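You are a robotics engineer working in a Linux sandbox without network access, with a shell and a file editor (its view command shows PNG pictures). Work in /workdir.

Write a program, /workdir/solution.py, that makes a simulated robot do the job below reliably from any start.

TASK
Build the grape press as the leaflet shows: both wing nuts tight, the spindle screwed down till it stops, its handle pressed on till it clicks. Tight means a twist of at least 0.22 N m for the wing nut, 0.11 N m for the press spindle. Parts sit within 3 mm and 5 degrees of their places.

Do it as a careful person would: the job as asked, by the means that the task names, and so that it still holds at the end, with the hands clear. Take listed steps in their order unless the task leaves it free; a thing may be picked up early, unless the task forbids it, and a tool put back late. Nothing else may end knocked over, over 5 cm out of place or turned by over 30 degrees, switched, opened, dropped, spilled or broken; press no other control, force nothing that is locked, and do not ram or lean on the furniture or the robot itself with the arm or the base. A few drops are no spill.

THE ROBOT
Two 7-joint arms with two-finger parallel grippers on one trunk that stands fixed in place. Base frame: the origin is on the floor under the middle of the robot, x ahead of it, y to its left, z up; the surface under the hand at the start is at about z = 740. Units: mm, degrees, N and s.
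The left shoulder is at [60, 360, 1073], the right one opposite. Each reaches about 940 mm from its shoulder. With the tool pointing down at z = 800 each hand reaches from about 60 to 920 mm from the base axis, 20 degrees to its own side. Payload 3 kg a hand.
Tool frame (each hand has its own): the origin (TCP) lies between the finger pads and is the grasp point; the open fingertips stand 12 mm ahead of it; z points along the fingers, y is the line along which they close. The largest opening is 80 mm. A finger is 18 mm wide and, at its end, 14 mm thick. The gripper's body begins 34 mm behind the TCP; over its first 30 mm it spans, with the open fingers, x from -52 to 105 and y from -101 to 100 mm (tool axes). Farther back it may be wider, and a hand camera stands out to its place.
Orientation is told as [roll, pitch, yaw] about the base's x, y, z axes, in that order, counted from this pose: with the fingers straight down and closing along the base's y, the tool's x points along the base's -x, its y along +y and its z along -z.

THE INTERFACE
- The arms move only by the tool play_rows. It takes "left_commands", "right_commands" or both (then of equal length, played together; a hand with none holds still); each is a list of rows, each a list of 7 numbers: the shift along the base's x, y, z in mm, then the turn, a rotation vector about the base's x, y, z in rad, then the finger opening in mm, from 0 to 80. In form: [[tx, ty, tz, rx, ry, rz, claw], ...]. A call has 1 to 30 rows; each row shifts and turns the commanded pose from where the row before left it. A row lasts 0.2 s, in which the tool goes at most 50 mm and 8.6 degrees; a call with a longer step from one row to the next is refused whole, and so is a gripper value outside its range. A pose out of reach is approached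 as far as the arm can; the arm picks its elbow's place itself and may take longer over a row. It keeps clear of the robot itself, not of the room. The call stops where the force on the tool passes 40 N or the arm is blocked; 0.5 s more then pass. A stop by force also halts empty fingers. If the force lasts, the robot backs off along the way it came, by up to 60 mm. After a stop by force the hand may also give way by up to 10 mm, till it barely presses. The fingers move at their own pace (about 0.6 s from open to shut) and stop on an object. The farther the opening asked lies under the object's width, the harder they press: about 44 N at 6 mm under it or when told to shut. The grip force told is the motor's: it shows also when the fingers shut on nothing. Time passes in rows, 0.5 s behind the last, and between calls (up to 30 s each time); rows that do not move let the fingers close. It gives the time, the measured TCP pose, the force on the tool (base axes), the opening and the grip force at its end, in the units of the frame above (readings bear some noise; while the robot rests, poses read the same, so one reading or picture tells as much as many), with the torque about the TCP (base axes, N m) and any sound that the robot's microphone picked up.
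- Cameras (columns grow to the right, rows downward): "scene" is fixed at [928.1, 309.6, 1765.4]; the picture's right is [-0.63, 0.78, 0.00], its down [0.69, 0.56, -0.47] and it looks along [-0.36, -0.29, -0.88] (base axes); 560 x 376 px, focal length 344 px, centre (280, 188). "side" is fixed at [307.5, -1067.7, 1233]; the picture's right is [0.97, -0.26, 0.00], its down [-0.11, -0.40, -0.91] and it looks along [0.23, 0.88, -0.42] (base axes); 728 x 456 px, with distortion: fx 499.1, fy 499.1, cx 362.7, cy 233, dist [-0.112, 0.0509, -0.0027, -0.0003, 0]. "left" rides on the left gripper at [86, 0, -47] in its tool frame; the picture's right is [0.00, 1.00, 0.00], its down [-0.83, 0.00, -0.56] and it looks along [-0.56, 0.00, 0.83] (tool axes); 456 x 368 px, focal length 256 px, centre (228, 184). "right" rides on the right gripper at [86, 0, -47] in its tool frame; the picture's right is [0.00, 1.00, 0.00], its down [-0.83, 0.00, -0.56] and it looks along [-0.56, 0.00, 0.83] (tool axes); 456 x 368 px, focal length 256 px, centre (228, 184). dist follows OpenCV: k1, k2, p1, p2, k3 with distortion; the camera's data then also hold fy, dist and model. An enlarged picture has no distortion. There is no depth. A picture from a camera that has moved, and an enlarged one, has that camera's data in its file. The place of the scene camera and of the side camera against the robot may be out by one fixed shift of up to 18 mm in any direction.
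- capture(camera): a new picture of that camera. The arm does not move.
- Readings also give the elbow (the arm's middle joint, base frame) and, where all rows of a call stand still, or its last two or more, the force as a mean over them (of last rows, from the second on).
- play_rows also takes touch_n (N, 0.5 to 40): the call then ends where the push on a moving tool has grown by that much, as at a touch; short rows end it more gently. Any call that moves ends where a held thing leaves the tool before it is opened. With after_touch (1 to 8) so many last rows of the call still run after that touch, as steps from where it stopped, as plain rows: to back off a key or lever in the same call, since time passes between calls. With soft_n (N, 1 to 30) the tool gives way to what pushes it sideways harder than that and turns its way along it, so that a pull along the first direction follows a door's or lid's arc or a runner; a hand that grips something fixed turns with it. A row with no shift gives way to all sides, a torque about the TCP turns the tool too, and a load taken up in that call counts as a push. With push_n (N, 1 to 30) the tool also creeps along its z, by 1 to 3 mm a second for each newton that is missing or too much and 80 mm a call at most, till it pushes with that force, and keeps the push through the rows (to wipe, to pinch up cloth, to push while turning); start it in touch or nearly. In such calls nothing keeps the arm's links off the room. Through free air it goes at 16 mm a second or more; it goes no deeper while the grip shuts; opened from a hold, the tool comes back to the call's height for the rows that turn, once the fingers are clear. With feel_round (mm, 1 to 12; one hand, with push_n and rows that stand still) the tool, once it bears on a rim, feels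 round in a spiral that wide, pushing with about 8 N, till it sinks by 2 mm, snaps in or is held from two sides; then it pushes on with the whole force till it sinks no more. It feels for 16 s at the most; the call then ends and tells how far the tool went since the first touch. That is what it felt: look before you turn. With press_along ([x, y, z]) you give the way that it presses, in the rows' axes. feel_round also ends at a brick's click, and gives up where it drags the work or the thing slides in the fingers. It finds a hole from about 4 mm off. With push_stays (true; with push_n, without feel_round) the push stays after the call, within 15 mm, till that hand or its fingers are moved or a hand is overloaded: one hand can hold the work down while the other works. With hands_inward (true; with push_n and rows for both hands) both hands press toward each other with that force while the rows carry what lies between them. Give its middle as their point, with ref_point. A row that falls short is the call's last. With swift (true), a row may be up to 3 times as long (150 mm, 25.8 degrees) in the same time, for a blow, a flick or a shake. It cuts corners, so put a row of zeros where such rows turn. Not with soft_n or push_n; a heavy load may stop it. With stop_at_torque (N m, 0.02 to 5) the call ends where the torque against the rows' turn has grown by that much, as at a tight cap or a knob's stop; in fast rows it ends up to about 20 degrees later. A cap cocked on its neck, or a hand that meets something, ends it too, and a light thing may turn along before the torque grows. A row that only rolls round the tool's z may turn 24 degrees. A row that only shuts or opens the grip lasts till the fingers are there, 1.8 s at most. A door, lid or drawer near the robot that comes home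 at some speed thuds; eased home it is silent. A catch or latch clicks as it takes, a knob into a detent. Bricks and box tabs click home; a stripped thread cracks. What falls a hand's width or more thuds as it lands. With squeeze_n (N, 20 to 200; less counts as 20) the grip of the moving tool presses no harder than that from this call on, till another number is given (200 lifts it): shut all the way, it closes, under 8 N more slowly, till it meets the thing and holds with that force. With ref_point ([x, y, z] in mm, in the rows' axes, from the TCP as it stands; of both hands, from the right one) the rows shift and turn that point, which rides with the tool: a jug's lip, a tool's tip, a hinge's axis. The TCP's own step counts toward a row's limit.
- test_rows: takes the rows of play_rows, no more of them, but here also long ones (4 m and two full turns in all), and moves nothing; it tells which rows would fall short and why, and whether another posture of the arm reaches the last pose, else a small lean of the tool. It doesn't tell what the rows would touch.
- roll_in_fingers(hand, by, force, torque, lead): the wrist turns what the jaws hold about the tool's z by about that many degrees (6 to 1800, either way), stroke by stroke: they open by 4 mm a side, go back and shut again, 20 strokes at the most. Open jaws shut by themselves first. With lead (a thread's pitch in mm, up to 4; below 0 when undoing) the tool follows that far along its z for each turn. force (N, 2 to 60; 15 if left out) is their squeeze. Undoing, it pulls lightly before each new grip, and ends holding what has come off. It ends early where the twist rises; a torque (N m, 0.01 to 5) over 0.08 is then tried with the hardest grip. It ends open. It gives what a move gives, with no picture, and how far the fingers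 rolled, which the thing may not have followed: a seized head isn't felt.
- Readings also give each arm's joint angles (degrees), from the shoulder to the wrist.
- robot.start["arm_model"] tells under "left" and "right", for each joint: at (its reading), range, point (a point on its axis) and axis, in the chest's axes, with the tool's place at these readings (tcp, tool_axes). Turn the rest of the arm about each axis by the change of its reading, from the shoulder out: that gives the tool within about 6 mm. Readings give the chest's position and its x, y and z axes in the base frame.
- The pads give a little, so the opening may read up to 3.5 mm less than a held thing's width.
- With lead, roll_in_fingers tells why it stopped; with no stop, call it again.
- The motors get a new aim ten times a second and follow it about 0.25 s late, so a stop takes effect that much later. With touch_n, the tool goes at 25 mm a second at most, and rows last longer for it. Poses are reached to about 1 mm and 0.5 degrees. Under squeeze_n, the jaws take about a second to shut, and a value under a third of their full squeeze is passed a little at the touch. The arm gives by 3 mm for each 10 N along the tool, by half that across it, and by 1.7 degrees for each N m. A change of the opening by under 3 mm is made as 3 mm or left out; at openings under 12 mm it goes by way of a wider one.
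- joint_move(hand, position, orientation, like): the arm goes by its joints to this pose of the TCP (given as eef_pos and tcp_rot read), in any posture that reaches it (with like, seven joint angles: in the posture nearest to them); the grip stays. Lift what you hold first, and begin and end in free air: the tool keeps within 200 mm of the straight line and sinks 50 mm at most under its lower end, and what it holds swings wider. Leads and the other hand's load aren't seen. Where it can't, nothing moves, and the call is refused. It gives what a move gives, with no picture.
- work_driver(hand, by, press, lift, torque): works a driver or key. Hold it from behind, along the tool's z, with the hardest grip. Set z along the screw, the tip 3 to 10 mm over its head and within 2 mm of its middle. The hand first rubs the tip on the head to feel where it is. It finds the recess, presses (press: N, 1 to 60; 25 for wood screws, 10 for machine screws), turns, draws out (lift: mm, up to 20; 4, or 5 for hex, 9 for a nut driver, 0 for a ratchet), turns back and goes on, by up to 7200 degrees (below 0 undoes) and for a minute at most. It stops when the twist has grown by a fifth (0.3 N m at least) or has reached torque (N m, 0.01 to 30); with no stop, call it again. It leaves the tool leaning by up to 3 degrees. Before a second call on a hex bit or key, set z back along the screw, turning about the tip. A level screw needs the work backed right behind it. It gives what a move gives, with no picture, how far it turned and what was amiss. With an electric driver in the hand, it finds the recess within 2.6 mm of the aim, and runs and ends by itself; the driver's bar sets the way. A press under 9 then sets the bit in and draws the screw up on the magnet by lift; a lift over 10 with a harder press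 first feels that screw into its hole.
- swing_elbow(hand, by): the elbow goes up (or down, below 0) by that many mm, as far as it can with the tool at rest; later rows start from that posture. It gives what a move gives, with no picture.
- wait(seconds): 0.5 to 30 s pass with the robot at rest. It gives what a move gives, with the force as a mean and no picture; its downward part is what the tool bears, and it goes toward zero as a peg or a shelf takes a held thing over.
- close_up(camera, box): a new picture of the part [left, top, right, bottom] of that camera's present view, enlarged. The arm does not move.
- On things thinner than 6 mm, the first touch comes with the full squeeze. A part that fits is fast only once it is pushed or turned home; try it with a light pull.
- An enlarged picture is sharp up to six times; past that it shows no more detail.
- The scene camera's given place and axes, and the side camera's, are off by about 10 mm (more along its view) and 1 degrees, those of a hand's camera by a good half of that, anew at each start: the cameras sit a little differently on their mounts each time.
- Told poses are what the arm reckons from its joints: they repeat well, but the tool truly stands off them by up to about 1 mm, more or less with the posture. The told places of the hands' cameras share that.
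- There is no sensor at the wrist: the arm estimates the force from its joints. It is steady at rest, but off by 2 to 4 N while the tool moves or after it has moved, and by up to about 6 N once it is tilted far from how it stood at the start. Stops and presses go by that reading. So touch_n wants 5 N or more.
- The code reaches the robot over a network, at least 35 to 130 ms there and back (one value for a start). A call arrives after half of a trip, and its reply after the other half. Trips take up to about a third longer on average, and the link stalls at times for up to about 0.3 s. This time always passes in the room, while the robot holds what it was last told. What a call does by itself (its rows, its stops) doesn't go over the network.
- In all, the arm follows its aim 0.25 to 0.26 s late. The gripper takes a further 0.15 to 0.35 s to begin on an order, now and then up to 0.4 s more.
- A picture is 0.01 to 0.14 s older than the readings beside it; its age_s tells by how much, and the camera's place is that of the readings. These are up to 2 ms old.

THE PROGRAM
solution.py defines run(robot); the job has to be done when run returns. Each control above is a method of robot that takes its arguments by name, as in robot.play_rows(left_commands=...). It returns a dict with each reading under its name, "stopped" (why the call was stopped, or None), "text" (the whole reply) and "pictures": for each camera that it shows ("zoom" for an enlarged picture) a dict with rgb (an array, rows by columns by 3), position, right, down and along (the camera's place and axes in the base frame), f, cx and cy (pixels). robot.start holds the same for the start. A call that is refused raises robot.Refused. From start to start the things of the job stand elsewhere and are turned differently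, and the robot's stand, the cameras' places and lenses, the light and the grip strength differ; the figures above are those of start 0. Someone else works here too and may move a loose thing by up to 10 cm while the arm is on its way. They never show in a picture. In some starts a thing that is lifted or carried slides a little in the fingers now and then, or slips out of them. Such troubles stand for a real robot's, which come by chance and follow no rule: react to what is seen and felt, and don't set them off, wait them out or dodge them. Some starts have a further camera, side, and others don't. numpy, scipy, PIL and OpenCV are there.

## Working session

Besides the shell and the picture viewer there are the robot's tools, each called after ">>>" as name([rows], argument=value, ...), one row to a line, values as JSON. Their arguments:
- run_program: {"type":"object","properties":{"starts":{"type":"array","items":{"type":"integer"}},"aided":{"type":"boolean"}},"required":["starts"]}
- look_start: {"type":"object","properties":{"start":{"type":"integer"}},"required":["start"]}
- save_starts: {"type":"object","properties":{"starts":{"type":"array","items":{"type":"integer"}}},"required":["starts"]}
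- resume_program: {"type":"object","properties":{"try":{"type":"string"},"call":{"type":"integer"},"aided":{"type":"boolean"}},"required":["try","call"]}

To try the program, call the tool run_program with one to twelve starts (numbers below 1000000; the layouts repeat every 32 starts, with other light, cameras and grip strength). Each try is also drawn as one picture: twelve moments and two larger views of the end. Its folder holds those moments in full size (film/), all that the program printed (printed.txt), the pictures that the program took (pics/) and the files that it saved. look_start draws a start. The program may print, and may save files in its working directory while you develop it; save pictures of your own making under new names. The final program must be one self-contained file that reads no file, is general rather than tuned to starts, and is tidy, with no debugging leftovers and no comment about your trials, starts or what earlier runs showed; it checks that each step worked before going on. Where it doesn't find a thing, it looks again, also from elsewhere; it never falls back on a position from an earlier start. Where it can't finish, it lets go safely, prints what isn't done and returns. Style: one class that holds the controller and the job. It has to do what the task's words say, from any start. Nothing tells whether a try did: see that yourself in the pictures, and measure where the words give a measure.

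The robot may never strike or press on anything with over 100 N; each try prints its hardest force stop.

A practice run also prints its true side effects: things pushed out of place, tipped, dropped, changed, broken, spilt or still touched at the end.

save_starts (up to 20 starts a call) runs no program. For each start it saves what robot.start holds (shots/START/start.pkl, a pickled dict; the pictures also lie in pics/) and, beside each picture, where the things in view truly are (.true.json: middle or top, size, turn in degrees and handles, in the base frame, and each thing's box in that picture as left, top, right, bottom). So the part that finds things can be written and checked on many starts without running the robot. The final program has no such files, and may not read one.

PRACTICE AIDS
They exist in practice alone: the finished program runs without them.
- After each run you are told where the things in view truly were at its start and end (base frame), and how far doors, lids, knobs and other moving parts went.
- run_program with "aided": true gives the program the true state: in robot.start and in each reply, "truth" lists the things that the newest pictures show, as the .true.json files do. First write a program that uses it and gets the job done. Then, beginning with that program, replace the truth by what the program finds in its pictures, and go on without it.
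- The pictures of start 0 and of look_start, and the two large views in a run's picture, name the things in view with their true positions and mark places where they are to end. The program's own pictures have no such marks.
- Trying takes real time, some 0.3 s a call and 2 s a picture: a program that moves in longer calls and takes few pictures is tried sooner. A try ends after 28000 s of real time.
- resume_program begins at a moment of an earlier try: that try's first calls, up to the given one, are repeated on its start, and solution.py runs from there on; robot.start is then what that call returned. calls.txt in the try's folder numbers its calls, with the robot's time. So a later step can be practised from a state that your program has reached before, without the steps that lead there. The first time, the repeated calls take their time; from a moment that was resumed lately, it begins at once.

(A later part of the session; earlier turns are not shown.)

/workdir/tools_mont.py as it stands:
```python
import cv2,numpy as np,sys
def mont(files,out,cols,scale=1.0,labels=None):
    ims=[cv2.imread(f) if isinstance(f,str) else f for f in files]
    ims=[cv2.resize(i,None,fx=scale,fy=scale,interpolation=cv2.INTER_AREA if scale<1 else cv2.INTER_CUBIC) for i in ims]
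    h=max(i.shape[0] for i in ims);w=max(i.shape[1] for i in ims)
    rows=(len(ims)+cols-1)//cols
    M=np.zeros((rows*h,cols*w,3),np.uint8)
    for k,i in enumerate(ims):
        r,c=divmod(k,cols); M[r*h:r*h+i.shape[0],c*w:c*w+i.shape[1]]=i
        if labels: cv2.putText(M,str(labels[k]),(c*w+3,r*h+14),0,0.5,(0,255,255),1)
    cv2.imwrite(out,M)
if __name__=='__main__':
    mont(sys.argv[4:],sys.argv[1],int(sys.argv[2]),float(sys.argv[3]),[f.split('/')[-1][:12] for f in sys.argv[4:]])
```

```bash
cd /workdir; ls; wc -l src/*.py; cat dev.py; cat solution.py; cat src/a_geom.py src/c_vision.py
```

```text
__pycache__
data
dev.py
lib.py
pics
press.py
runs
shots
solution.py
src
start0
tmp
tools_mont.py
   166 src/a_geom.py
    84 src/b_shapes.py
   254 src/c_vision.py
   269 src/d_detect.py
   137 src/e_arm.py
   208 src/f_plan.py
   350 src/g_robot.py
   192 src/h_job.py
   265 src/i_handle.py
   123 src/j_run.py
    23 src/z_dev.py
  2071 total
"""development helpers: builds press.py from src/, overlays, ortho pictures"""
import glob,os,sys,pickle,importlib
import numpy as np,cv2
def build(out='/workdir/press.py'):
    s=''.join(open(f).read() for f in sorted(glob.glob('/workdir/src/*.py')))
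    if not os.path.exists(out) or open(out).read()!=s: open(out,'w').write(s)
    return s
build()
sys.path.insert(0,'/workdir')
import press as P
from tools_mont import mont
def overlay(view,things,others=(),scale=2,color=(0,255,0),img=None):
    im=cv2.resize(view.rgb[...,::-1],None,fx=scale,fy=scale,interpolation=cv2.INTER_CUBIC) if img is None else img
    for body,frame in things:
        s=P.visible_edges(view,body,frame,others,3000)
        for p,r in zip(s.pixels,s.rim):
            cv2.circle(im,tuple(np.round(((p+.5)*scale-.5)*8).astype(int).tolist()),6,color if r else (255,255,0),-1,cv2.LINE_AA,3)
    return im
def ortho(view,frame,half,res=0.25,grid=10):
    """picture on the xy plane of frame; x right, y up"""
    hx,hy=np.broadcast_to(half,2)
    X,Y=np.meshgrid(np.arange(-hx,hx+res/2,res),np.arange(hy,-hy-res/2,-res))
    uv,_=P.project(view,P.carry(frame,np.dstack([X,Y,0*X])))
    im=cv2.remap(view.rgb[...,::-1],uv.astype(np.float32),None,cv2.INTER_CUBIC).copy()
    o=im.copy()
    for x in np.arange(-(hx//grid)*grid,hx+1,grid):
        c=int(round((x+hx)/res)); cv2.line(o,(c,0),(c,im.shape[0]),(255,255,0),1); cv2.putText(im,str(int(x)),(c+2,12),0,.35,(0,255,255),1)
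    for y in np.arange(-(hy//grid)*grid,hy+1,grid):
        c=int(round((hy-y)/res)); cv2.line(o,(0,c),(im.shape[1],c),(255,255,0),1); cv2.putText(im,str(int(y)),(2,c-2),0,.35,(0,255,255),1)
    return cv2.addWeighted(im,.75,o,.25,0)
def show(T):
    return '(%.1f %.1f %.1f y%.1f t%.1f)'%(*T[:3,3],P.heading(T[:3,0]) if P.tilt_of(T)<45 else P.heading(T[:3,2]),P.tilt_of(T))
import sys,os; sys.path.insert(0,'/workdir')
os.environ['OMP_NUM_THREADS']='1'
from press import *
def run(robot):
    j=PressBuilder(robot)
    try: j.run()
    except Exception: j.note('CRASH '+traceback.format_exc()); print(traceback.format_exc()[-300:])
from contextlib import suppress
from functools import cache, partial
from itertools import islice, product
from types import SimpleNamespace as Item

import cv2
import numpy as np
from scipy import ndimage
from scipy.spatial import ConvexHull, cKDTree
from scipy.spatial.transform import Rotation

# Rigid frames are 4 x 4 matrices; lengths are in mm, angles in degrees.


def shift(x, y=0.0, z=0.0):
    frame = np.eye(4)
    frame[:3, 3] = x if np.ndim(x) else (x, y, z)
    return frame


def spin(rotvec):
    frame = np.eye(4)
    frame[:3, :3] = Rotation.from_rotvec(rotvec).as_matrix()
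    return frame


def turn(axis, degrees):
    return spin(np.radians(degrees) * np.eye(3)["xyz".index(axis)])


def inverse(frame):
    back = np.eye(4)
    back[:3, :3] = frame[:3, :3].T
    back[:3, 3] = -frame[:3, :3].T @ frame[:3, 3]
    return back


def carry(frame, points):
    return np.asarray(points, float) @ frame[:3, :3].T + frame[:3, 3]


def rotvec_of(frame):
    return Rotation.from_matrix(frame[:3, :3]).as_rotvec()


def angle_between(a, b):
    return np.degrees(np.linalg.norm(rotvec_of(a @ inverse(b))))


def gap_between(a, b):
    return np.linalg.norm(a[:3, 3] - b[:3, 3])


def tilt_of(frame):
    return np.degrees(np.arccos(np.clip(frame[2, 2], -1, 1)))


def heading(vector):
    return np.degrees(np.arctan2(vector[1], vector[0]))


def unit(vectors):
    vectors = np.asarray(vectors, float)
    return vectors / np.sqrt(np.einsum("...i,...i", vectors, vectors) + 1e-18)[..., None]


def wrap(degrees, period=360.0):
    return (degrees + period / 2) % period - period / 2


def nudged(frame, change, pivot):
    """The frame shifted by change[:3] and turned by change[3:] (rad) about a point."""
    return shift(pivot + change[:3]) @ spin(change[3:]) @ shift(-pivot) @ frame


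# Shapes are unions of convex solids.  They carry samples of the edges that a camera can
# see (place, direction and the normals of the two faces that meet there).


def edge_samples(start, end, normal_a, normal_b, spacing, soft=False, lift=0.0):
    start, end = np.asarray(start, float), np.asarray(end, float)
    length = np.linalg.norm(end - start)
    count = max(1, round(length / spacing))
    rows = np.empty((count, 15))
    rows[:, 0:3] = start + ((np.arange(count) + 0.5) / count)[:, None] * (end - start)
    rows[:, 3:] = *unit(end - start), *unit(normal_a), *unit(normal_b), soft, lift, length / count
    return rows


def solid(points, paint, spacing=3.0, drawn=True):
    hull = ConvexHull(points)
    planes = hull.equations
    edges = [np.empty((0, 15))]
    for a, neighbours in enumerate(hull.neighbors if drawn else ()):
        for b in neighbours[neighbours > a]:
            cosine = planes[a, :3] @ planes[b, :3]
            if cosine < 0.9999:
                ends = hull.points[np.intersect1d(hull.simplices[a], hull.simplices[b])]
                edges.append(edge_samples(*ends, planes[a, :3], planes[b, :3], spacing, cosine > 0.95))
    return Item(corners=hull.points[hull.vertices], faces=hull.points[hull.simplices], paint=paint,
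                planes=np.unique(np.round(planes, 4) + 0.0, axis=0), edges=np.vstack(edges))


def slab(*levels):
    """Corners of a stack of rectangles, each given as (half x, half y, z)."""
    return np.array([(i * x, j * y, z) for x, y, z in levels for i in (-1, 1) for j in (-1, 1)], float)


def lathe(*levels, sides=24):
    """Corners of a stack of circles, each given as (radius, z)."""
    angles = np.arange(sides) * 2 * np.pi / sides
    return np.vstack([np.c_[r * np.cos(angles), r * np.sin(angles), np.full(sides, z)] for r, z in levels])


def outline(corners, paint, spacing=3.0, wall=None, lift=0.0):
    """The rim of a hole in a level face; with wall, a lower rim that shows where its wall does."""
    corners = np.asarray(corners, float)
    edges = []
    for start, end in zip(corners, np.roll(corners, -1, axis=0)):
        inward = unit(corners.mean(0) - (start + end) / 2)
        normal = (0, 0, 1) if wall is None else inward * wall + (0, 0, 1 - abs(wall))
        edges.append(edge_samples(start, end, normal, normal, spacing, lift=lift))
    return Item(corners=None, paint=paint, edges=np.vstack(edges))


def skin(pieces, spacing):
    """Points that cover the faces of the solids."""
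    points = []
    for piece in pieces:
        for face in piece.faces:
            steps = int(np.linalg.norm(face - np.roll(face, 1, axis=0), axis=1).max() / spacing) + 2
            i, j = np.triu_indices(steps + 1)
            points.append(np.c_[i, j - i, steps - j] @ face / steps)
    points = np.vstack(points)
    corners = np.vstack([piece.corners for piece in pieces])
    _, first = np.unique(np.round(points / spacing), axis=0, return_index=True)
    return np.vstack([points[first], corners])


def shape(*pieces, spacing=3.0):
    solids = [piece for piece in pieces if piece.corners is not None]
    corners = np.vstack([piece.corners for piece in solids])
    middle = (corners.min(0) + corners.max(0)) / 2
    return Item(solids=solids, corners=corners, middle=middle, skin=skin(solids, spacing),
                radius=np.linalg.norm(corners - middle, axis=1).max(),
                edges=np.vstack([piece.edges for piece in pieces]),
                paint=np.concatenate([np.full(len(piece.edges), piece.paint) for piece in pieces]),
                planes=np.vstack([piece.planes for piece in solids]),
                starts=np.cumsum([0] + [len(piece.planes) for piece in solids])[:-1])


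def hidden_by(body, points, eye):
    """Which points (in the shape's frame) the shape hides from the eye."""
    normals, offsets = body.planes[:, :3], body.planes[:, 3]
    outside = points @ normals.T + offsets + 0.25
    rate = (eye - points) @ normals.T
    crossing = -outside / np.where(np.abs(rate) < 1e-6, 1e-6, rate)
    enters = np.maximum.reduceat(np.where(rate < -1e-6, crossing, 0.0), body.starts, axis=1)
    leaves = np.minimum.reduceat(np.where(rate < -1e-6, 1.0, crossing), body.starts, axis=1)
    return (np.maximum(enters, 0) < np.minimum(leaves, 1)).any(axis=1)


def depth_in(body, points):
    """How deep points (in the shape's frame) lie inside the shape; below zero outside it."""
    outside = points @ body.planes[:, :3].T + body.planes[:, 3]
    return -np.maximum.reduceat(outside, body.starts, axis=1).min(axis=1)


# Pictures.  Colours are judged against the bench top, so that light and colour cast drop out.

THIRDS = np.full(3, 1 / 3, np.float32)


def ramp(values, low, high):
    return np.clip((values - low) / (high - low), 0, 1)


def tones(rgb):
    """Log brightness, redness and blueness of colours."""
    return cv2.transform(np.log(rgb + np.float32(6)), np.float32([THIRDS, (1, -1, 0), (0, -1, 1)]))


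def smoothed(rgb, blur):
    return cv2.GaussianBlur(rgb, (0, 0), blur)


def bench_tint(pictures):
    """Redness and blueness of the bench top: the commonest bright colour."""
    pixels = np.vstack([tones(smoothed(picture["rgb"], 1.5)[::3, ::3]).reshape(-1, 3) for picture in pictures])
    pixels = pixels[pixels[:, 0] > np.percentile(pixels[:, 0], 40), 1:]
    tint = np.median(pixels, axis=0)
    for width in (0.1, 0.06, 0.04, 0.04):
        tint = np.average(pixels, 0, np.exp(-((pixels - tint) ** 2).sum(axis=1) / width ** 2 / 2) + 1e-12)
    return tint.astype(np.float32)


def paint_likeness(paint, tone):
    """From 0 to 1, how well tones (relative to the bench top) agree with a kind of surface."""
    light, red, blue = tone[..., 0], tone[..., 1], tone[..., 2]
    if paint == RED:
        return ramp(red + 0.3 * np.clip(blue, -0.3, 0.1), 0.36, 0.52)
    if paint == OAK:
        return ramp(red, 0.08, 0.18) * ramp(-blue, 0.08, 0.18) * ramp(-red, -0.7, -0.55)
    if paint == BROWN:
        return ramp(red, 0.12, 0.22) * ramp(blue, -0.28, -0.18) * ramp(-red, -0.7, -0.55) * ramp(-light, 0.1, 0.3)
    if paint == IRON:
        return ramp(-light, 0.6, 0.95) * ramp(-red, -0.22, -0.12)
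    if paint == STEEL:
        return ramp(-red, -0.16, -0.08) * ramp(blue, -0.16, -0.08)
    if paint == PAPER:
        return ramp(blue - red, 0.04, 0.1) * ramp(light, -0.6, -0.4)
    if paint == BENCH:
        return ramp(-np.hypot(red, blue), -0.14, -0.08) * ramp(light, -0.8, -0.6)
    return np.ones_like(light)


def steel_sheen(tone):
    return ramp(tone[..., 2] - tone[..., 1], 0.05, 0.11)


def make_view(picture, tint, mount):
    """A picture with its camera's frame; mount corrects the frame that the robot tells."""
    told = np.eye(4)
    told[:3] = np.column_stack([picture[key] for key in ("right", "down", "along", "position")])
    told[:3, :3] = Rotation.from_matrix(told[:3, :3]).as_matrix()
    rgb = np.ascontiguousarray(picture["rgb"], np.uint8)
    light = np.percentile(tones(rgb[::4, ::4])[..., 0], 70)
    return Item(rgb=rgb, told=told, frame=told @ mount, f=picture["f"], bench=np.float32([light, *tint]),
                centre=np.array([picture["cx"], picture["cy"]]) - 0.5, size=np.array(rgb.shape[1::-1]), screens=[])


def project(view, points):
    """Pixels and depths of points."""
    local = (np.asarray(points) - view.frame[:3, 3]) @ view.frame[:3, :3]
    depth = np.maximum(local[..., 2], 1e-3)
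    return view.centre + view.f * local[..., :2] / depth[..., None], depth


def on_level(view, pixels, z):
    """Where the rays through pixels meet the level z."""
    pixels = np.atleast_2d(pixels)
    rays = np.c_[(pixels - view.centre) / view.f, np.ones(len(pixels))] @ view.frame[:3, :3].T
    return view.frame[:3, 3] + rays * ((z - view.frame[2, 3]) / np.minimum(rays[:, 2:], -1e-3))


def in_picture(view, pixels, border=0):
    inside = (pixels >= border) & (pixels <= view.size - 1 - border)
    return inside[..., 0] & inside[..., 1]


def unhidden(view, points, things):
    """Which points none of the things, given as (shape, frame), hides from the camera."""
    free = np.ones(len(points), bool)
    eye = view.frame[:3, 3]
    middles = np.reshape([frame[:3, :3] @ body.middle + frame[:3, 3] for body, frame in things], (-1, 3)) - eye
    beside = (middles ** 2).sum(axis=1)[:, None] - (middles @ unit(points - eye).T) ** 2
    crossed = beside < np.array([body.radius ** 2 for body, _ in things])[:, None]
    for k in np.flatnonzero(crossed.any(axis=1)):
        near, back = free & crossed[k], inverse(things[k][1])
        free[near] = ~hidden_by(things[k][0], carry(back, points[near]), carry(back, eye))
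    return free


def visible_edges(view, body, frame, others, most):
    """The edge samples of a shape that a view shows, with their outward normals in the picture."""
    edges = body.edges
    sight = unit(carry(inverse(frame), view.frame[:3, 3]) - edges[:, :3])
    faces_a, faces_b = (edges[:, 6:9] * sight).sum(axis=1) > 0, (edges[:, 9:12] * sight).sum(axis=1) > 0
    rim = faces_a != faces_b
    points = carry(frame, edges[:, :3])
    pixels, depth = project(view, points)
    index = np.flatnonzero((rim | (faces_a & faces_b & (edges[:, 12] == 0))) & in_picture(view, pixels, 3))
    share = max(1.0, len(index) / most)
    index = index[np.arange(0, len(index) - 0.5, share).astype(int)]
    probes = points[index] + edges[index, 13:14] * frame[:3, 2]
    index = index[unhidden(view, probes, [(body, frame), *others, *view.screens])]
    points, pixels, depth, edges = points[index], pixels[index], depth[index], edges[index]
    along = project(view, points + 0.1 * edges[:, 3:6] @ frame[:3, :3].T)[0] - pixels
    outward = project(view, points + 0.1 * (edges[:, 6:9] + edges[:, 9:12]) @ frame[:3, :3].T)[0] - pixels
    normals = unit(along[:, ::-1] * (1, -1))
    normals *= np.where((normals * outward).sum(axis=1) < 0, -1, 1)[:, None]
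    scale = depth / view.f
    length = share * edges[:, 14] * np.minimum(np.linalg.norm(along, axis=1) * scale * 10, 1)
    return Item(points=points, pixels=pixels, normals=normals, scale=scale, rim=rim[index], paint=body.paint[index],
                length=length * np.where(rim[index], 1.0, 0.6))


def edge_candidates(view, seen, reach):
    """For each sample, the offsets (mm) and strengths of the four best edges along its normal."""
    reach_px = reach / np.median(seen.scale)
    blur = 0.9 if reach_px < 16 else 1.6 if reach_px < 40 else 3.0
    step = blur * 0.7
    half = max(int(reach_px / step), 1) + 5
    steps = (np.arange(-half, half + 1) * step).astype(np.float32)
    line = seen.pixels[:, None] + steps[None, :, None] * seen.normals[:, None]
    aside = seen.normals[:, None, ::-1] * (1.6 * blur, -1.6 * blur)
    low = np.maximum(seen.pixels.min(axis=0) - steps[-1] - 5 * blur, 0).astype(int)
    high = (seen.pixels.max(axis=0) + steps[-1] + 5 * blur).astype(int) + 2
    picture = smoothed(view.rgb[low[1]:high[1], low[0]:high[0]], blur)
    rgb = sum(cv2.remap(picture, (line - low + k * aside).astype(np.float32), None, cv2.INTER_LINEAR,
                        borderMode=cv2.BORDER_REPLICATE) / np.float32(3) for k in (-1, 0, 1))
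    change = (rgb[:, 2:] - rgb[:, :-2]) * np.exp(-np.float32([view.bench[1], 0, view.bench[2]]))
    slope = np.sqrt(np.abs(6 * (change * change) @ THIRDS - 5 * (change @ THIRDS) ** 2))
    before, peak, after = slope[:, 2:-4], slope[:, 3:-3], slope[:, 4:-2]
    contrast = peak / (rgb[:, 4:-4] @ THIRDS + 15)
    tone = tones(rgb) - view.bench
    inner, outer = tone[:, 1:-7], tone[:, 7:-1]
    strength = np.where((peak > before) & (peak >= after), contrast ** 2 / (contrast ** 2 + 0.05 ** 2), 0)
    for paint in np.unique(seen.paint):
        gloss = 0.7 * ramp(-np.median(seen.scale), -0.3, -0.15) if paint == RED else 0.0
        strength[seen.paint == paint] *= np.maximum(paint_likeness(paint, inner[seen.paint == paint]), gloss)
    strength *= 1 - 0.8 * steel_sheen(outer) * (seen.rim & (seen.paint == STEEL))[:, None]
    offset = steps[4:-4] + step * np.clip((after - before) / (2 * (2 * peak - before - after) + 1e-9), -0.5, 0.5)
    best = np.argsort(-strength, axis=1)[:, :4]
    return np.take_along_axis(offset, best, 1) * seen.scale[:, None], np.take_along_axis(strength, best, 1)


def edge_evidence(views, body, frame, reach, others, pivot, most):
    """Edge candidates of all views, and how each sample's offset follows a change of the
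    thing's frame (six columns) and of the camera's mount (six more)."""
    parts = []
    for view in views:
        seen = visible_edges(view, body, frame, others, most)
        if len(seen.points) < 3:
            continue
        local = carry(inverse(view.frame), seen.points)
        pull = np.c_[seen.normals, -(seen.normals * local[:, :2]).sum(axis=1) / local[:, 2]]
        world = pull @ view.frame[:3, :3].T
        rates = np.c_[world, np.cross(seen.points - pivot, world), -pull, -np.cross(local, pull)]
        parts.append((*edge_candidates(view, seen, reach), rates, seen.length, seen.scale))
    if not parts:
        return None
    return Item(**dict(zip(("offsets", "strengths", "rates", "length", "scale"), map(np.concatenate, zip(*parts)))))


def agreement(evidence, moved, width):
    """Share of the edge length that has an edge of the picture close by."""
    widths = np.hypot(width, 0.6 * evidence.scale)
    match = [strength * np.exp(-np.float32((offset - moved) / widths) ** 2 / 2)
             for offset, strength in zip(evidence.offsets.T, evidence.strengths.T)]
    return np.max(match, axis=0) @ evidence.length / evidence.length.sum()


def fit(views, body, frame, freedom, reach, others=(), pivot=None, mount_freedom=None, most=500):
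    """Lays a shape's edges on the pictures' edges.  The rows of freedom are the motions that are
    allowed, each of its likely size.  Gives the frame, the agreement and the edge length seen."""
    pivot = carry(frame, body.middle) if pivot is None else pivot
    basis = np.c_[freedom, np.zeros((len(freedom), 6))]
    if mount_freedom is not None:
        basis = np.r_[basis, np.c_[np.zeros((6, 6)), np.diag(mount_freedom)]]
    cameras = [view.frame for view in views]
    state, now, dice = np.zeros(len(basis)), frame, np.random.default_rng(0)
    stages = [reach * 0.5 ** k for k in range(6) if reach * 0.5 ** k > 1.6] + [1.4, 1.2]
    for stage, span in enumerate(stages):
        evidence = edge_evidence(views, body, now, span, others, pivot + state @ basis[:, :3], most)
        if evidence is None:
            return Item(frame=frame, score=0.0, length=0.0)
        rates = evidence.rates @ basis.T
        weight = evidence.length / 10 / (0.3 ** 2 + (0.5 * evidence.scale) ** 2)
        step = np.zeros(len(basis))
        if stage == 0 and span > 2.5:
            few = slice(None, None, len(rates) // 300 + 1)
            sample = Item(**{key: value[few] for key, value in vars(evidence).items()})
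            for spread, width in ((1.0, 0.25 * span), (0.35, 0.15 * span)):
                trials = step + np.r_[np.zeros((1, len(basis))), spread * dice.normal(size=(400, len(basis)))]
                step = trials[np.argmax(agreement(sample, trials @ rates[few].T, width) - 0.004 * (trials ** 2).sum(axis=1))]
        for width in np.array([0.3, 0.25, 0.2, 0.2]) * span:
            misses = evidence.offsets - (rates @ step)[:, None]
            match = evidence.strengths * np.exp(-(misses / np.hypot(width, 0.6 * evidence.scale)[:, None]) ** 2 / 2)
            match *= (weight / (match.sum(axis=1) + 0.25))[:, None]
            normal = rates.T @ (rates * match.sum(axis=1)[:, None]) + np.eye(len(basis))
            step = np.linalg.solve(normal, rates.T @ (match * evidence.offsets).sum(axis=1) - state)
        state = state + step
        change = state @ basis
        now = nudged(frame, change[:6], pivot)
        for view, camera in zip(views, cameras):
            view.frame = nudged(camera, np.r_[camera[:3, :3] @ change[6:9], camera[:3, :3] @ change[9:]], camera[:3, 3])
    return Item(frame=now, score=agreement(evidence, rates @ step, 0.5), length=evidence.length.sum())


def track(views, body, frame, freedom, others, pivot=None):
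    """A fit of a thing that is most likely where it was thought to be, but may have shifted."""
    near = fit(views, body, frame, 0.25 * freedom, 2.2, others, pivot)
    far = fit(views, body, frame, freedom, 8, others, pivot)
    return far if far.score > near.score + 0.08 else near


def fit_held(views, body, frame, tool, swivel, others):
    """A fit of a thing between the pads, where it may have slid down or swung."""
    down = unit(np.cross(tool[:3, 1], np.cross(tool[:3, 1], (0, 0, 1))))
    tries = [(0, 1, 1.5, 3), (0, 3, 10, 14), *[(slide, 1.5, 2, 4) for slide in (3.5, 7, 10.5, 14)]]
    fits = [fit(views, body, shift(slide * down) @ frame, freedom((play, 0.4), play, swivel, (0.4, swing), tool), reach, others, tool[:3, 3])
            for slide, play, swing, reach in tries]
    aside = [np.linalg.norm(np.cross(carry(found.frame @ inverse(frame), tool[:3, 3]) - tool[:3, 3], down)) for found in fits]
    return fits[np.argmax([found.score + 0.03 * ((found is fits[0]) - min(way, 5)) for found, way in zip(fits, aside)])]


def freedom(slide, lift, swivel, lean, axes=np.eye(4)):
    """Likely motions along x and y, along z, about z and about x and y of the axes (mm, degrees)."""
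    sizes = np.r_[np.broadcast_to(slide, 2), lift, np.radians(np.broadcast_to(lean, 2)), np.radians(swivel)]
    return (np.kron(np.eye(2), axes[:3, :3].T) * sizes[:, None])[sizes > 0]


def mosaic(view, tiles):
    """One view of twice the size from a view and its four enlarged quarters."""
    width, height = view.size
    rgb = cv2.resize(view.rgb, None, fx=2, fy=2)
    for tile, (left, top) in zip(tiles, ((0, 0), (0, height), (width, 0), (width, height))):
        part = rgb[top:top + height, left:left + width]
        part[:] = np.clip(tile.rgb * (part.mean(axis=(0, 1)) / tile.rgb.mean(axis=(0, 1))), 0, 255)
    return Item(**{**vars(view), "rgb": rgb, "f": 2 * view.f, "centre": 2 * view.centre + 0.5, "size": 2 * view.size})


def calibrate(views, base):
    """Fits the base's frame together with the mount of the camera that took the views, and corrects these."""
    for reach, slack in ((36, 1.0), (18, 0.6), (6, 0.3), (2, 0.15)):
        found = fit(views, SHAPES["base"], base, freedom(16 * slack, 0.7 * (reach < 3), 5 * slack, 0), reach,
                    mount_freedom=slack * np.array([5, 5, 10, 0.012, 0.012, 0.012]))
        base = found.frame
    return found
```

```bash
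cd /workdir; cat src/b_shapes.py src/d_detect.py
```

```text
# The things of the job.  Each has its origin in the middle of its foot and z up.

PAPER, OAK, RED, IRON, BROWN, STEEL, BENCH, ANY = range(8)
BENCH_Z = 740.0
ROD_Y, ROD_STEP, ROD_TOP = 98.0, 114.5, 183.0
PLATEAU_Z, SOCKET_RADIUS, SOCKET_FLOOR = 63.7, 50.0, 42.0
RACK_FLOOR = 12.0


def base_shape():
    pieces = [solid(slab((59.7, 119.8, 16.5), (59.7, 119.8, 34.5)), OAK, 5),
              solid(lathe((72, 34.5), (81, 44), (81, 53)), RED, drawn=False),
              solid(lathe((67.8, 44), (67.8, PLATEAU_Z), sides=8), RED, drawn=False),
              solid(slab((4, 5, 27), (4, 5, 40)) + (-108, 0, 0), RED, drawn=False),
              solid(slab((16, 5, 37), (16, 5, 47)) + (-94, 0, 0), RED, drawn=False),
              outline(lathe((81, 53.3), sides=64), RED, 5), outline(lathe((76.9, 53.3), sides=64), RED, 5),
              outline(lathe((67.8, PLATEAU_Z), sides=8), RED)]
    for side in (-1, 1):
        rod = (0, side * ROD_Y, 0)
        pieces += [solid(slab((84.7, 19.7, 0), (84.7, 19.7, 16.5)) + (0, side * 90, 0), OAK, 5),
                   solid(lathe((8, 34.5), (8, ROD_STEP)) + rod, ANY),
                   solid(lathe((4, ROD_STEP), (4, ROD_TOP - 1.4), (2.8, ROD_TOP)) + rod, ANY, 2)]
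    mouth = slab((8.3, 16.3, PLATEAU_Z))[[0, 1, 3, 2]] + (SOCKET_RADIUS, 0, 0)
    return shape(*pieces, *[outline(carry(turn("z", 22.5 + 45 * k), mouth), RED) for k in range(8)], spacing=4)


def hoop_shape():
    segment = lathe((55.8, 0), (55.8, 16), (60, 0), (60, 16), sides=30).reshape(4, 30, 3)[:, :2].reshape(-1, 3)
    pieces = [solid(carry(turn("z", 12 * k), segment), IRON, drawn=False) for k in range(30)]
    for radius, outward in ((59.9, 1), (55.8, -1)):
        for z, up in ((0.2, -1), (15.8, 1)):
            ring = lathe((radius, z), sides=96)
            edges = [edge_samples(a, b, (0, 0, up), outward * (a + b) * (1, 1, 0), 4)
                     for a, b in zip(ring, np.roll(ring, -1, axis=0))]
            pieces.append(Item(corners=None, paint=IRON, edges=np.vstack(edges)))
    return shape(*pieces, *[solid(slab((4, 11.8, 0.5), (4, 11.8, 15.2)) + (0, side * 70, 0), IRON, 2) for side in (-1, 1)])


def nut_shape():
    wing = [(7, 1.5), (13.7, 4.5), (19.1, 11.2), (19.1, 17.9), (15.1, 21.1), (10.8, 19), (6.5, 11)]
    return shape(solid(lathe((9, 0), (7.5, 12)), STEEL, 1.5), outline(lathe((4.3, 12)), STEEL),
                 *[solid([(side * x, y, z) for x, z in wing for y in (-2, 2)], STEEL, 1.5) for side in (-1, 1)], spacing=2)


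def handle_shape():
    pieces = [solid(lathe((12, 0), (12, 18), (10, 20)), RED, 2)]
    for side in (-1, 1):
        arm = shift(0, 0, 11.7) @ turn("y", 90 * side)
        pieces += [solid(carry(arm, lathe((3.8, 10), (3.8, 42))), RED, 2),
                   solid(carry(arm, lathe((3.8, 42), (7, 45), (7, 52), (3.8, 55))), RED, 2)]
    return shape(*pieces)


def leaflet_shape():
    sheet = carry(turn("y", 29), slab((0.6, 210, 0), (0.6, 210, 300)))
    behind = [(x, y, z) for x, z in ((2, 0), (190, 0), (147, 261)) for y in (-209, 209)]
    return shape(solid(sheet, PAPER, 10), solid(behind, PAPER, drawn=False), spacing=8)


SHAPES = {
    "base": base_shape(),
    "leaflet": leaflet_shape(),
    "rack": shape(solid(slab((98, 63, 0), (98, 63, RACK_FLOOR)), BROWN, 5),
                  *[solid(slab((99, 5, RACK_FLOOR), (99, 5, 27.5)) + (0, y, 0), BROWN, 5) for y in (-53, -27, 27, 53)], spacing=4),
    "stand": shape(solid(slab((34.8, 34.8, 0), (34.8, 34.8, 12.2)), BROWN), solid(lathe((14, 12.2), (14, 39.5)), BROWN, 2),
                   outline(lathe((8.9, 39.5)), BROWN), outline(lathe((7.5, 38)), BROWN, wall=0.5, lift=1.5)),
    "stave": shape(solid(slab((13.6, 5.6, 0), (15, 7, 1.4), (15, 7, 79)), OAK, 2),
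                   solid(slab((15, 3, 79), (15, 3, 90), (12, 1.4, 95)), OAK, 2)),
    "ram": shape(solid(lathe((39, 0), (41, 2), (41, 12), sides=40), OAK), solid(lathe((16, 12), (11, 22)), OAK),
                 solid(lathe((11, 22), (11, 74)), OAK), solid(lathe((12, 74), (12, 82)), STEEL)),
    "hoop": hoop_shape(),
    "sleeve": shape(solid(lathe((10.5, 0), (11.5, 1), (11.5, 35), (10.5, 36)), RED, 2), outline(lathe((5.8, 36)), RED),
                    outline(lathe((4.6, 34.8)), RED, wall=0.5, lift=1.2)),
    "beam": shape(solid(slab((116, 17, 0), (116, 17, 18)), OAK), solid(lathe((13.2, 18), (13.2, 24)), ANY),
                  outline(lathe((8.8, 24)), ANY), *[outline(lathe((4.7, 18)) + (x, 0, 0), ANY) for x in (-ROD_Y, ROD_Y)]),
    "nut": nut_shape(),
    "spindle": shape(solid(lathe((6.7, 0), (6.7, 58)), STEEL, 2), solid(lathe((13.5, 58), (13.5, 74)), STEEL, 2),
                     solid(lathe((5, 74), (5, 86)), STEEL, 2)),
    "handle": handle_shape(),
}
COUNTS = {"stave": 8, "sleeve": 2, "nut": 2}
FIXTURES = ("base", "leaflet", "rack", "stand")


# Finding things.  For each kind of surface the views vote on a grid of cells; shapes are then
# searched for in the grid and proven by their edges.


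# The least score that proves a thing of each kind.
PROOF = {"rack": 0.28, "stand": 0.33, "stave": 0.42, "ram": 0.38, "hoop": 0.38, "sleeve": 0.28,
         "beam": 0.33, "nut": 0.42, "spindle": 0.28, "handle": 0.38}


def paint_map(view, paint, things, bench):
    """At low resolution: how much each pixel looks like the paint (0 to 255), up to which height over the
    bench known things fill it (255 where it tells nothing), and the weight of its vote under that height."""
    scale = min(1.0, 260 / view.f)
    tone = tones(smoothed(cv2.resize(view.rgb, None, fx=scale, fy=scale, interpolation=cv2.INTER_AREA), 0.6)) - view.bench
    like = paint_likeness(paint, tone)
    if paint == STEEL:
        dark = cv2.morphologyEx(tone[..., 0].copy(), cv2.MORPH_BLACKHAT, np.ones((19, 19)))
        like *= np.maximum(0.4 * ramp(dark, 0.2, 0.4), steel_sheen(tone))
    ceiling = np.zeros(like.shape, np.uint8)
    if paint not in (OAK, PAPER, BENCH):
        coarse = np.mgrid[2:like.shape[1]:4, 2:like.shape[0]:4].T / scale
        beyond = inside_by(bench, on_level(view, coarse.reshape(-1, 2), BENCH_Z)) < 0
        ceiling = cv2.resize(np.uint8(255 * beyond).reshape(coarse.shape[:2]), like.shape[::-1], interpolation=cv2.INTER_NEAREST)
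    outlines, filled = [], np.zeros_like(ceiling)
    for body, frame in [*things, *view.screens]:
        for piece in body.solids:
            corners = carry(frame, piece.corners)
            pixels, depth = project(view, corners)
            alike = piece.paint in (paint, ANY, PAPER) or paint == BROWN or (paint, piece.paint) == (STEEL, IRON)
            if depth.min() > 5:
                outlines.append((255 if alike else min(int(corners[:, 2].max() - BENCH_Z) + 3, 254), pixels))
    for height, pixels in sorted(outlines, key=lambda entry: entry[0]):
        hull = cv2.convexHull(np.round((pixels + 0.5) * scale - 0.5).astype(np.int32))
        cv2.fillConvexPoly(filled, hull, height)
        cv2.polylines(filled, [hull], True, height, 3)
    ceiling = np.maximum(ceiling, filled)
    like = np.uint8(255 * like * (ceiling < 255))
    return np.dstack([like, ceiling, np.maximum(like, np.where(ceiling < 255, np.uint8(70), np.uint8(15)))]), scale


def paint_grid(views, paint, things, bench, low, high, pitch):
    """For the cells of a box, the share of the views in which they look like the paint."""
    size = np.maximum(np.ceil((np.subtract(high, low)) / pitch), 1).astype(int)
    origin = np.add(low, pitch / 2)
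    votes, voters = np.zeros((2, *size[::-1]), np.uint16)
    for view in views:
        picture, scale = paint_map(view, paint, things, bench)
        lens = np.eye(3)
        lens[:2] = np.c_[np.eye(2) * view.f, view.centre + 0.5] * scale - [(0, 0, 0.5)] * 2
        to_pixels = lens @ (inverse(view.frame) @ shift(origin) @ np.diag([pitch, pitch, pitch, 1]))[:3]
        for level in range(size[2]):
            plane = np.c_[to_pixels[:, :2], to_pixels[:, 3] + level * to_pixels[:, 2]]
            like, ceiling, weight = cv2.split(cv2.warpPerspective(picture, plane, size[:2], borderValue=(0, 255, 0),
                                                                  flags=cv2.INTER_NEAREST | cv2.WARP_INVERSE_MAP))
            height = int(np.clip(origin[2] + level * pitch - BENCH_Z, 0, 254))
            votes[level] += like
            voters[level] += cv2.max(weight, cv2.inRange(ceiling, 0, height))
    return Item(cells=votes / (voters + np.float32(255)), origin=origin, pitch=pitch)


def grid_values(grid, points):
    cells = (points - grid.origin) / grid.pitch
    return ndimage.map_coordinates(grid.cells, np.moveaxis(cells, -1, 0)[::-1], order=1, mode="grid-constant")


def bench_top(views, base):
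    """The lowest and the highest corner (x, y) of the bench top that the base stands on."""
    low = base[:3, 3] - (500, 800, 3)
    grid = paint_grid(views, BENCH, [], None, low, low + (1100, 1600, 6), 6)
    gain, spans = grid.cells[0].T - 0.5, [slice(None), slice(None)]
    for axis in (0, 1, 0, 1):
        total = np.cumsum(gain[:, spans[1]].sum(axis=1) if axis == 0 else gain[spans[0]].sum(axis=0))
        middle = int((base[axis, 3] - low[axis]) / grid.pitch)
        spans[axis] = slice(total[:middle].argmin() + 1, middle + total[middle:].argmax() + 1)
    return low[:2] + grid.pitch * np.array([[span.start for span in spans], [span.stop for span in spans]])


def find_leaflet(views, base):
    """The leaflet as a list of one or none, from the front of its paper-coloured footprint."""
    low = base[:3, 3] - (0, 800, 0)
    grid = paint_grid(views, PAPER, [(SHAPES["base"], base)], None, low, low + (560, 1600, 4), 4)
    y, x = np.mgrid[-60:61, -60:61] * 4.0
    best, found = 0.35, []
    for yaw in range(-40, 41):
        local = carry(turn("z", -yaw), np.dstack([x, y, 0 * x]))
        inside = np.minimum(local[..., 0], 210 - np.abs(local[..., 1]))
        kernel = np.sign(inside) * (np.abs(inside) < 18) * (local[..., 0] < 70)
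        scores = cv2.filter2D(grid.cells[0], -1, kernel / (kernel > 0).sum(), borderType=cv2.BORDER_REPLICATE)
        _, score, _, cell = cv2.minMaxLoc(scores)
        if score > best:
            frame = shift(*(grid.origin[:2] + 4 * np.array(cell)), BENCH_Z) @ turn("z", yaw)
            best, found = score, [Item(kind="leaflet", frame=frame, resting=True, score=score)]
    return found


def inside_by(bench, points):
    """How far points lie inside the bench top's edges."""
    inside = np.minimum(points[..., :2] - bench[0], bench[1] - points[..., :2])
    return np.minimum(inside[..., 0], inside[..., 1])


@cache
def probes_of(kind):
    """Points in a shape and in a shell round it, and the normals of the sides and the frames that it can rest in."""
    body, dice = SHAPES[kind], np.random.default_rng(0)
    width = np.clip(body.radius / 6, 7, 30)
    points = dice.uniform(body.corners.min(0) - width, body.corners.max(0) + width, (12000, 3))
    depth = np.concatenate([depth_in(body, part) for part in np.array_split(points, 12)])
    inner, shell = points[depth > 0], points[(depth > -width) & (depth < -0.4 * width)]
    planes = np.unique(np.round(ConvexHull(body.corners).equations, 4) + 0.0, axis=0)
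    heights = -(planes[:, :3] @ inner.mean(0) + planes[:, 3])
    feet = inner.mean(0) + planes[:, :3] * heights[:, None]
    soles, rests = planes[(feet @ planes[:, :3].T + planes[:, 3]).max(axis=1) < 0.03], {}
    for plane in soles:
        rest = shift(0, 0, -plane[3]) @ spin(Rotation.align_vectors([(0, 0, -1)], [plane[:3]])[0].as_rotvec())
        rests.setdefault((round(tilt_of(rest) / 8), round(np.ptp(carry(rest, body.corners)[:, 2]) / 2)), rest)
    return Item(inner=inner[:70], shell=shell[:90], soles=soles[:, :3], rests=[np.eye(4)] if kind in FIXTURES else list(rests.values()))


def search_grid(grid, kind, seeds, rest):
    """Up to three unlike frames of a shape through some seeds that fill the grid well, with their scores.
    With a rest, the shape lies so on the bench; without, anyhow."""
    body, probes, dice = SHAPES[kind], probes_of(kind), np.random.default_rng(1)
    if rest is None:
        turns = Rotation.from_quat(dice.normal(size=(1200, 4)))
    else:
        turns = Rotation.from_euler("z", dice.uniform(0, 2 * np.pi, 1200 if kind in FIXTURES else 400)) * Rotation.from_matrix(rest[:3, :3])
    places = dice.choice(seeds, len(turns)) - turns.apply(dice.choice(probes.inner, len(turns)) - body.middle)
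    if rest is not None:
        places[:, 2] = BENCH_Z + carry(rest, body.middle)[2]
    points = np.vstack([probes.inner, probes.shell]) - body.middle
    weights = np.r_[np.full(len(probes.inner), 1 / len(probes.inner)), np.full(len(probes.shell), -0.7 / len(probes.shell))]

    def score():
        spots = points @ turns.as_matrix().transpose(0, 2, 1) + places[:, None]
        return grid_values(grid, spots) @ weights - 0.03 * np.maximum(BENCH_Z - spots[:, :len(probes.inner), 2].min(axis=1), 0)

    best = np.argsort(-score())[:16 if rest is None else 6]
    for spread in (1.0, 0.8, 0.6, 0.4, 0.3, 0.2, 0.1):
        change = spread * dice.normal(size=(len(best), 14, 6)) * (1 if rest is None else (1, 1, 0, 0, 0, 1))
        change[:, 0] = 0
        change, parents = change.reshape(-1, 6), np.repeat(best, 14)
        places, turns = places[parents] + 1.6 * grid.pitch * change[:, :3], Rotation.from_rotvec(0.25 * change[:, 3:]) * turns[parents]
        scores = score()
        best = scores.reshape(-1, 14).argmax(axis=1) + 14 * np.arange(len(best))
    results = []
    for k in sorted(best, key=lambda k: -scores[k]):
        frame = shift(places[k]) @ spin(turns[k].as_rotvec()) @ shift(-body.middle)
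        if all(depth_in(body, carry(inverse(other) @ frame, probes.inner)).min() < -1.3 * grid.pitch for other, _ in results):
            results.append((frame, scores[k]))
    return results[:3]


def best_views(views, points, count):
    """The views that show some points most finely."""
    def fineness(view):
        pixels, depths = project(view, points)
        return np.mean(view.f / depths * (in_picture(view, pixels) & unhidden(view, points, view.screens)))
    ranks = [fineness(view) for view in views]
    return [views[k] for k in np.argsort(ranks)[::-1][:count] if ranks[k] > 0]


def placed(things, but=None):
    return [(SHAPES[thing.kind], thing.frame) for thing in things if thing is not but]


def middle_of(thing):
    return carry(thing.frame, SHAPES[thing.kind].middle)


def near_to(thing, points, margin):
    """Which points lie in a thing or within a margin of it."""
    body = SHAPES[thing.kind]
    near = (points - middle_of(thing)) ** 2 @ np.ones(3) < (body.radius + margin) ** 2
    for part in np.array_split(np.flatnonzero(near), near.sum() // 2000 + 1):
        near[part] = depth_in(body, carry(inverse(thing.frame), points[part])) > -margin
    return near


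def prove(views, thing, reach, others, most=500):
    """The thing fitted to the edges of the views, with a score for how well they bear it out."""
    body, free = SHAPES[thing.kind], not thing.resting
    swivel = np.clip(35 * reach / body.radius, 1, 14)
    found = fit(views, body, thing.frame, freedom(reach / 2, reach / 2 * free, swivel, swivel * free), reach, others, most=most)
    return Item(kind=thing.kind, frame=found.frame, resting=thing.resting, score=found.score * min(1.0, found.length / body.radius / 6))


def merit(thing):
    """The score, with credit for a plain rest and for explaining much."""
    return thing.score + 0.06 * thing.resting + 0.1 * np.log(SHAPES[thing.kind].radius)


def settled(thing):
    """The thing as it would rest on the bench, on the side that faces it most."""
    soles = probes_of(thing.kind).soles @ thing.frame[:3, :3].T
    frame = nudged(thing.frame, np.r_[0, 0, 0, np.cross(soles[soles[:, 2].argmin()], (0, 0, -1))], middle_of(thing))
    return Item(kind=thing.kind, frame=shift(0, 0, BENCH_Z - carry(frame, SHAPES[thing.kind].corners)[:, 2].min()) @ frame, resting=True)


def lookalikes(thing):
    """Other ways in which a thing could lie and look nearly the same."""
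    def about(axis, height, angle=180):
        return shift(0, 0, height) @ turn(axis, angle) @ shift(0, 0, -height)

    changes = {"stave": [about("y", height) for height in (47.5, 39.5, 55.5)],
               "beam": [about("x", 9), *[shift(step) for step in (-14, -7, 7, 14)]],
               "nut": [turn("z", yaw) for yaw in range(30, 180, 30)],
               "spindle": [*[shift(0, 0, step) for step in (-6, -3, 3, 6)], *[about("y", -57, angle) for angle in (-10, -5, 5, 10)]],
               "handle": [about("x", 11.7)]}.get(thing.kind, [])
    others = [Item(kind=thing.kind, frame=thing.frame @ change, resting=False) for change in changes]
    if thing.resting:
        propped = [Item(kind=thing.kind, frame=shift(0, 0, RACK_FLOOR * (thing.kind == "stave")) @ other.frame, resting=False)
                   for other in [thing, *others[:1]]]
        return [settled(other) for other in others] + propped
    rest = settled(thing)
    return others + [rest] * bool(gap_between(rest.frame, thing.frame) < 8)


def guesses_at(grid, kinds, seeds):
    """Likely things through the seeds, best first."""
    guesses = [Item(kind=kind, frame=frame, resting=rest is not None, score=score) for kind in kinds
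               for rest in [*probes_of(kind).rests, *[None] * (kind not in FIXTURES)]
               for frame, score in search_grid(grid, kind, seeds, rest)]
    guesses.sort(key=lambda guess: -merit(guess) - 0.1 * (tilt_of(guess.frame) < 1))
    return [guess for guess in guesses if guess.score > max(0.15, 0.6 * guesses[0].score)][:10]


def identify(views, grid, kinds, seeds, others):
    """The thing that explains some seeds of the grid best, or None."""
    proofs = []
    for guess in guesses_at(grid, kinds, seeds):
        near = best_views(views, carry(guess.frame, probes_of(guess.kind).inner[:12]), 8)
        proofs.append((prove(near[::2], guess, 2.2 * grid.pitch, others, 120), near))
        if len(proofs) > 3 and max(proof.score for proof, _ in proofs) < 0.1:
            break
    proofs = sorted((entry for entry in proofs if entry[0].score > 0.15), key=lambda entry: -merit(entry[0]))[:3]
    proofs = [prove(near, thing, 4, others, 250) for proof, near in proofs for thing in [proof, *lookalikes(proof)]]
    return max((proof for proof in proofs if proof.score > PROOF[proof.kind]), key=merit, default=None)


def find_things(views, wanted, known, bench, low, high):
    """Looks for the wanted kinds (a list, with repeats) in a box that holds the known things too."""
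    found, wanted, pitch = [], list(wanted), 3
    for paint in sorted({SHAPES[kind].solids[0].paint for kind in wanted}):
        grid = paint_grid(views, paint, placed(known + found), bench, low, high, pitch)
        cells = np.argwhere(grid.cells > 0.2)
        points = grid.origin + pitch * cells[:, ::-1]
        for thing in known + found:
            grid.cells[tuple(cells[near_to(thing, points, 2)].T)] = 0
        seeds = (ndimage.uniform_filter(grid.cells, 3) - 0.25 * ndimage.uniform_filter(grid.cells, 15))[tuple(cells.T)]
        misses = 0
        while misses < 12 and seeds.max(initial=0) > 0.2:
            kinds = sorted({kind for kind in wanted if SHAPES[kind].solids[0].paint == paint})
            if not kinds:
                break
            seed = points[seeds.argmax()]
            around = np.linalg.norm(points - seed, axis=1) < 1.5 * pitch
            thing = identify(views, grid, kinds, points[around & (seeds > 0.5 * seeds.max())], placed(known + found))
            seeds[np.linalg.norm(points - seed, axis=1) < 7 * pitch] = 0
            if thing:
                found.append(thing)
                wanted.remove(thing.kind)
                grid.cells[tuple(cells[near_to(thing, points, 4)].T)] = 0
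                seeds[near_to(thing, points, 14)] = 0
            else:
                misses += 1
    return found
```

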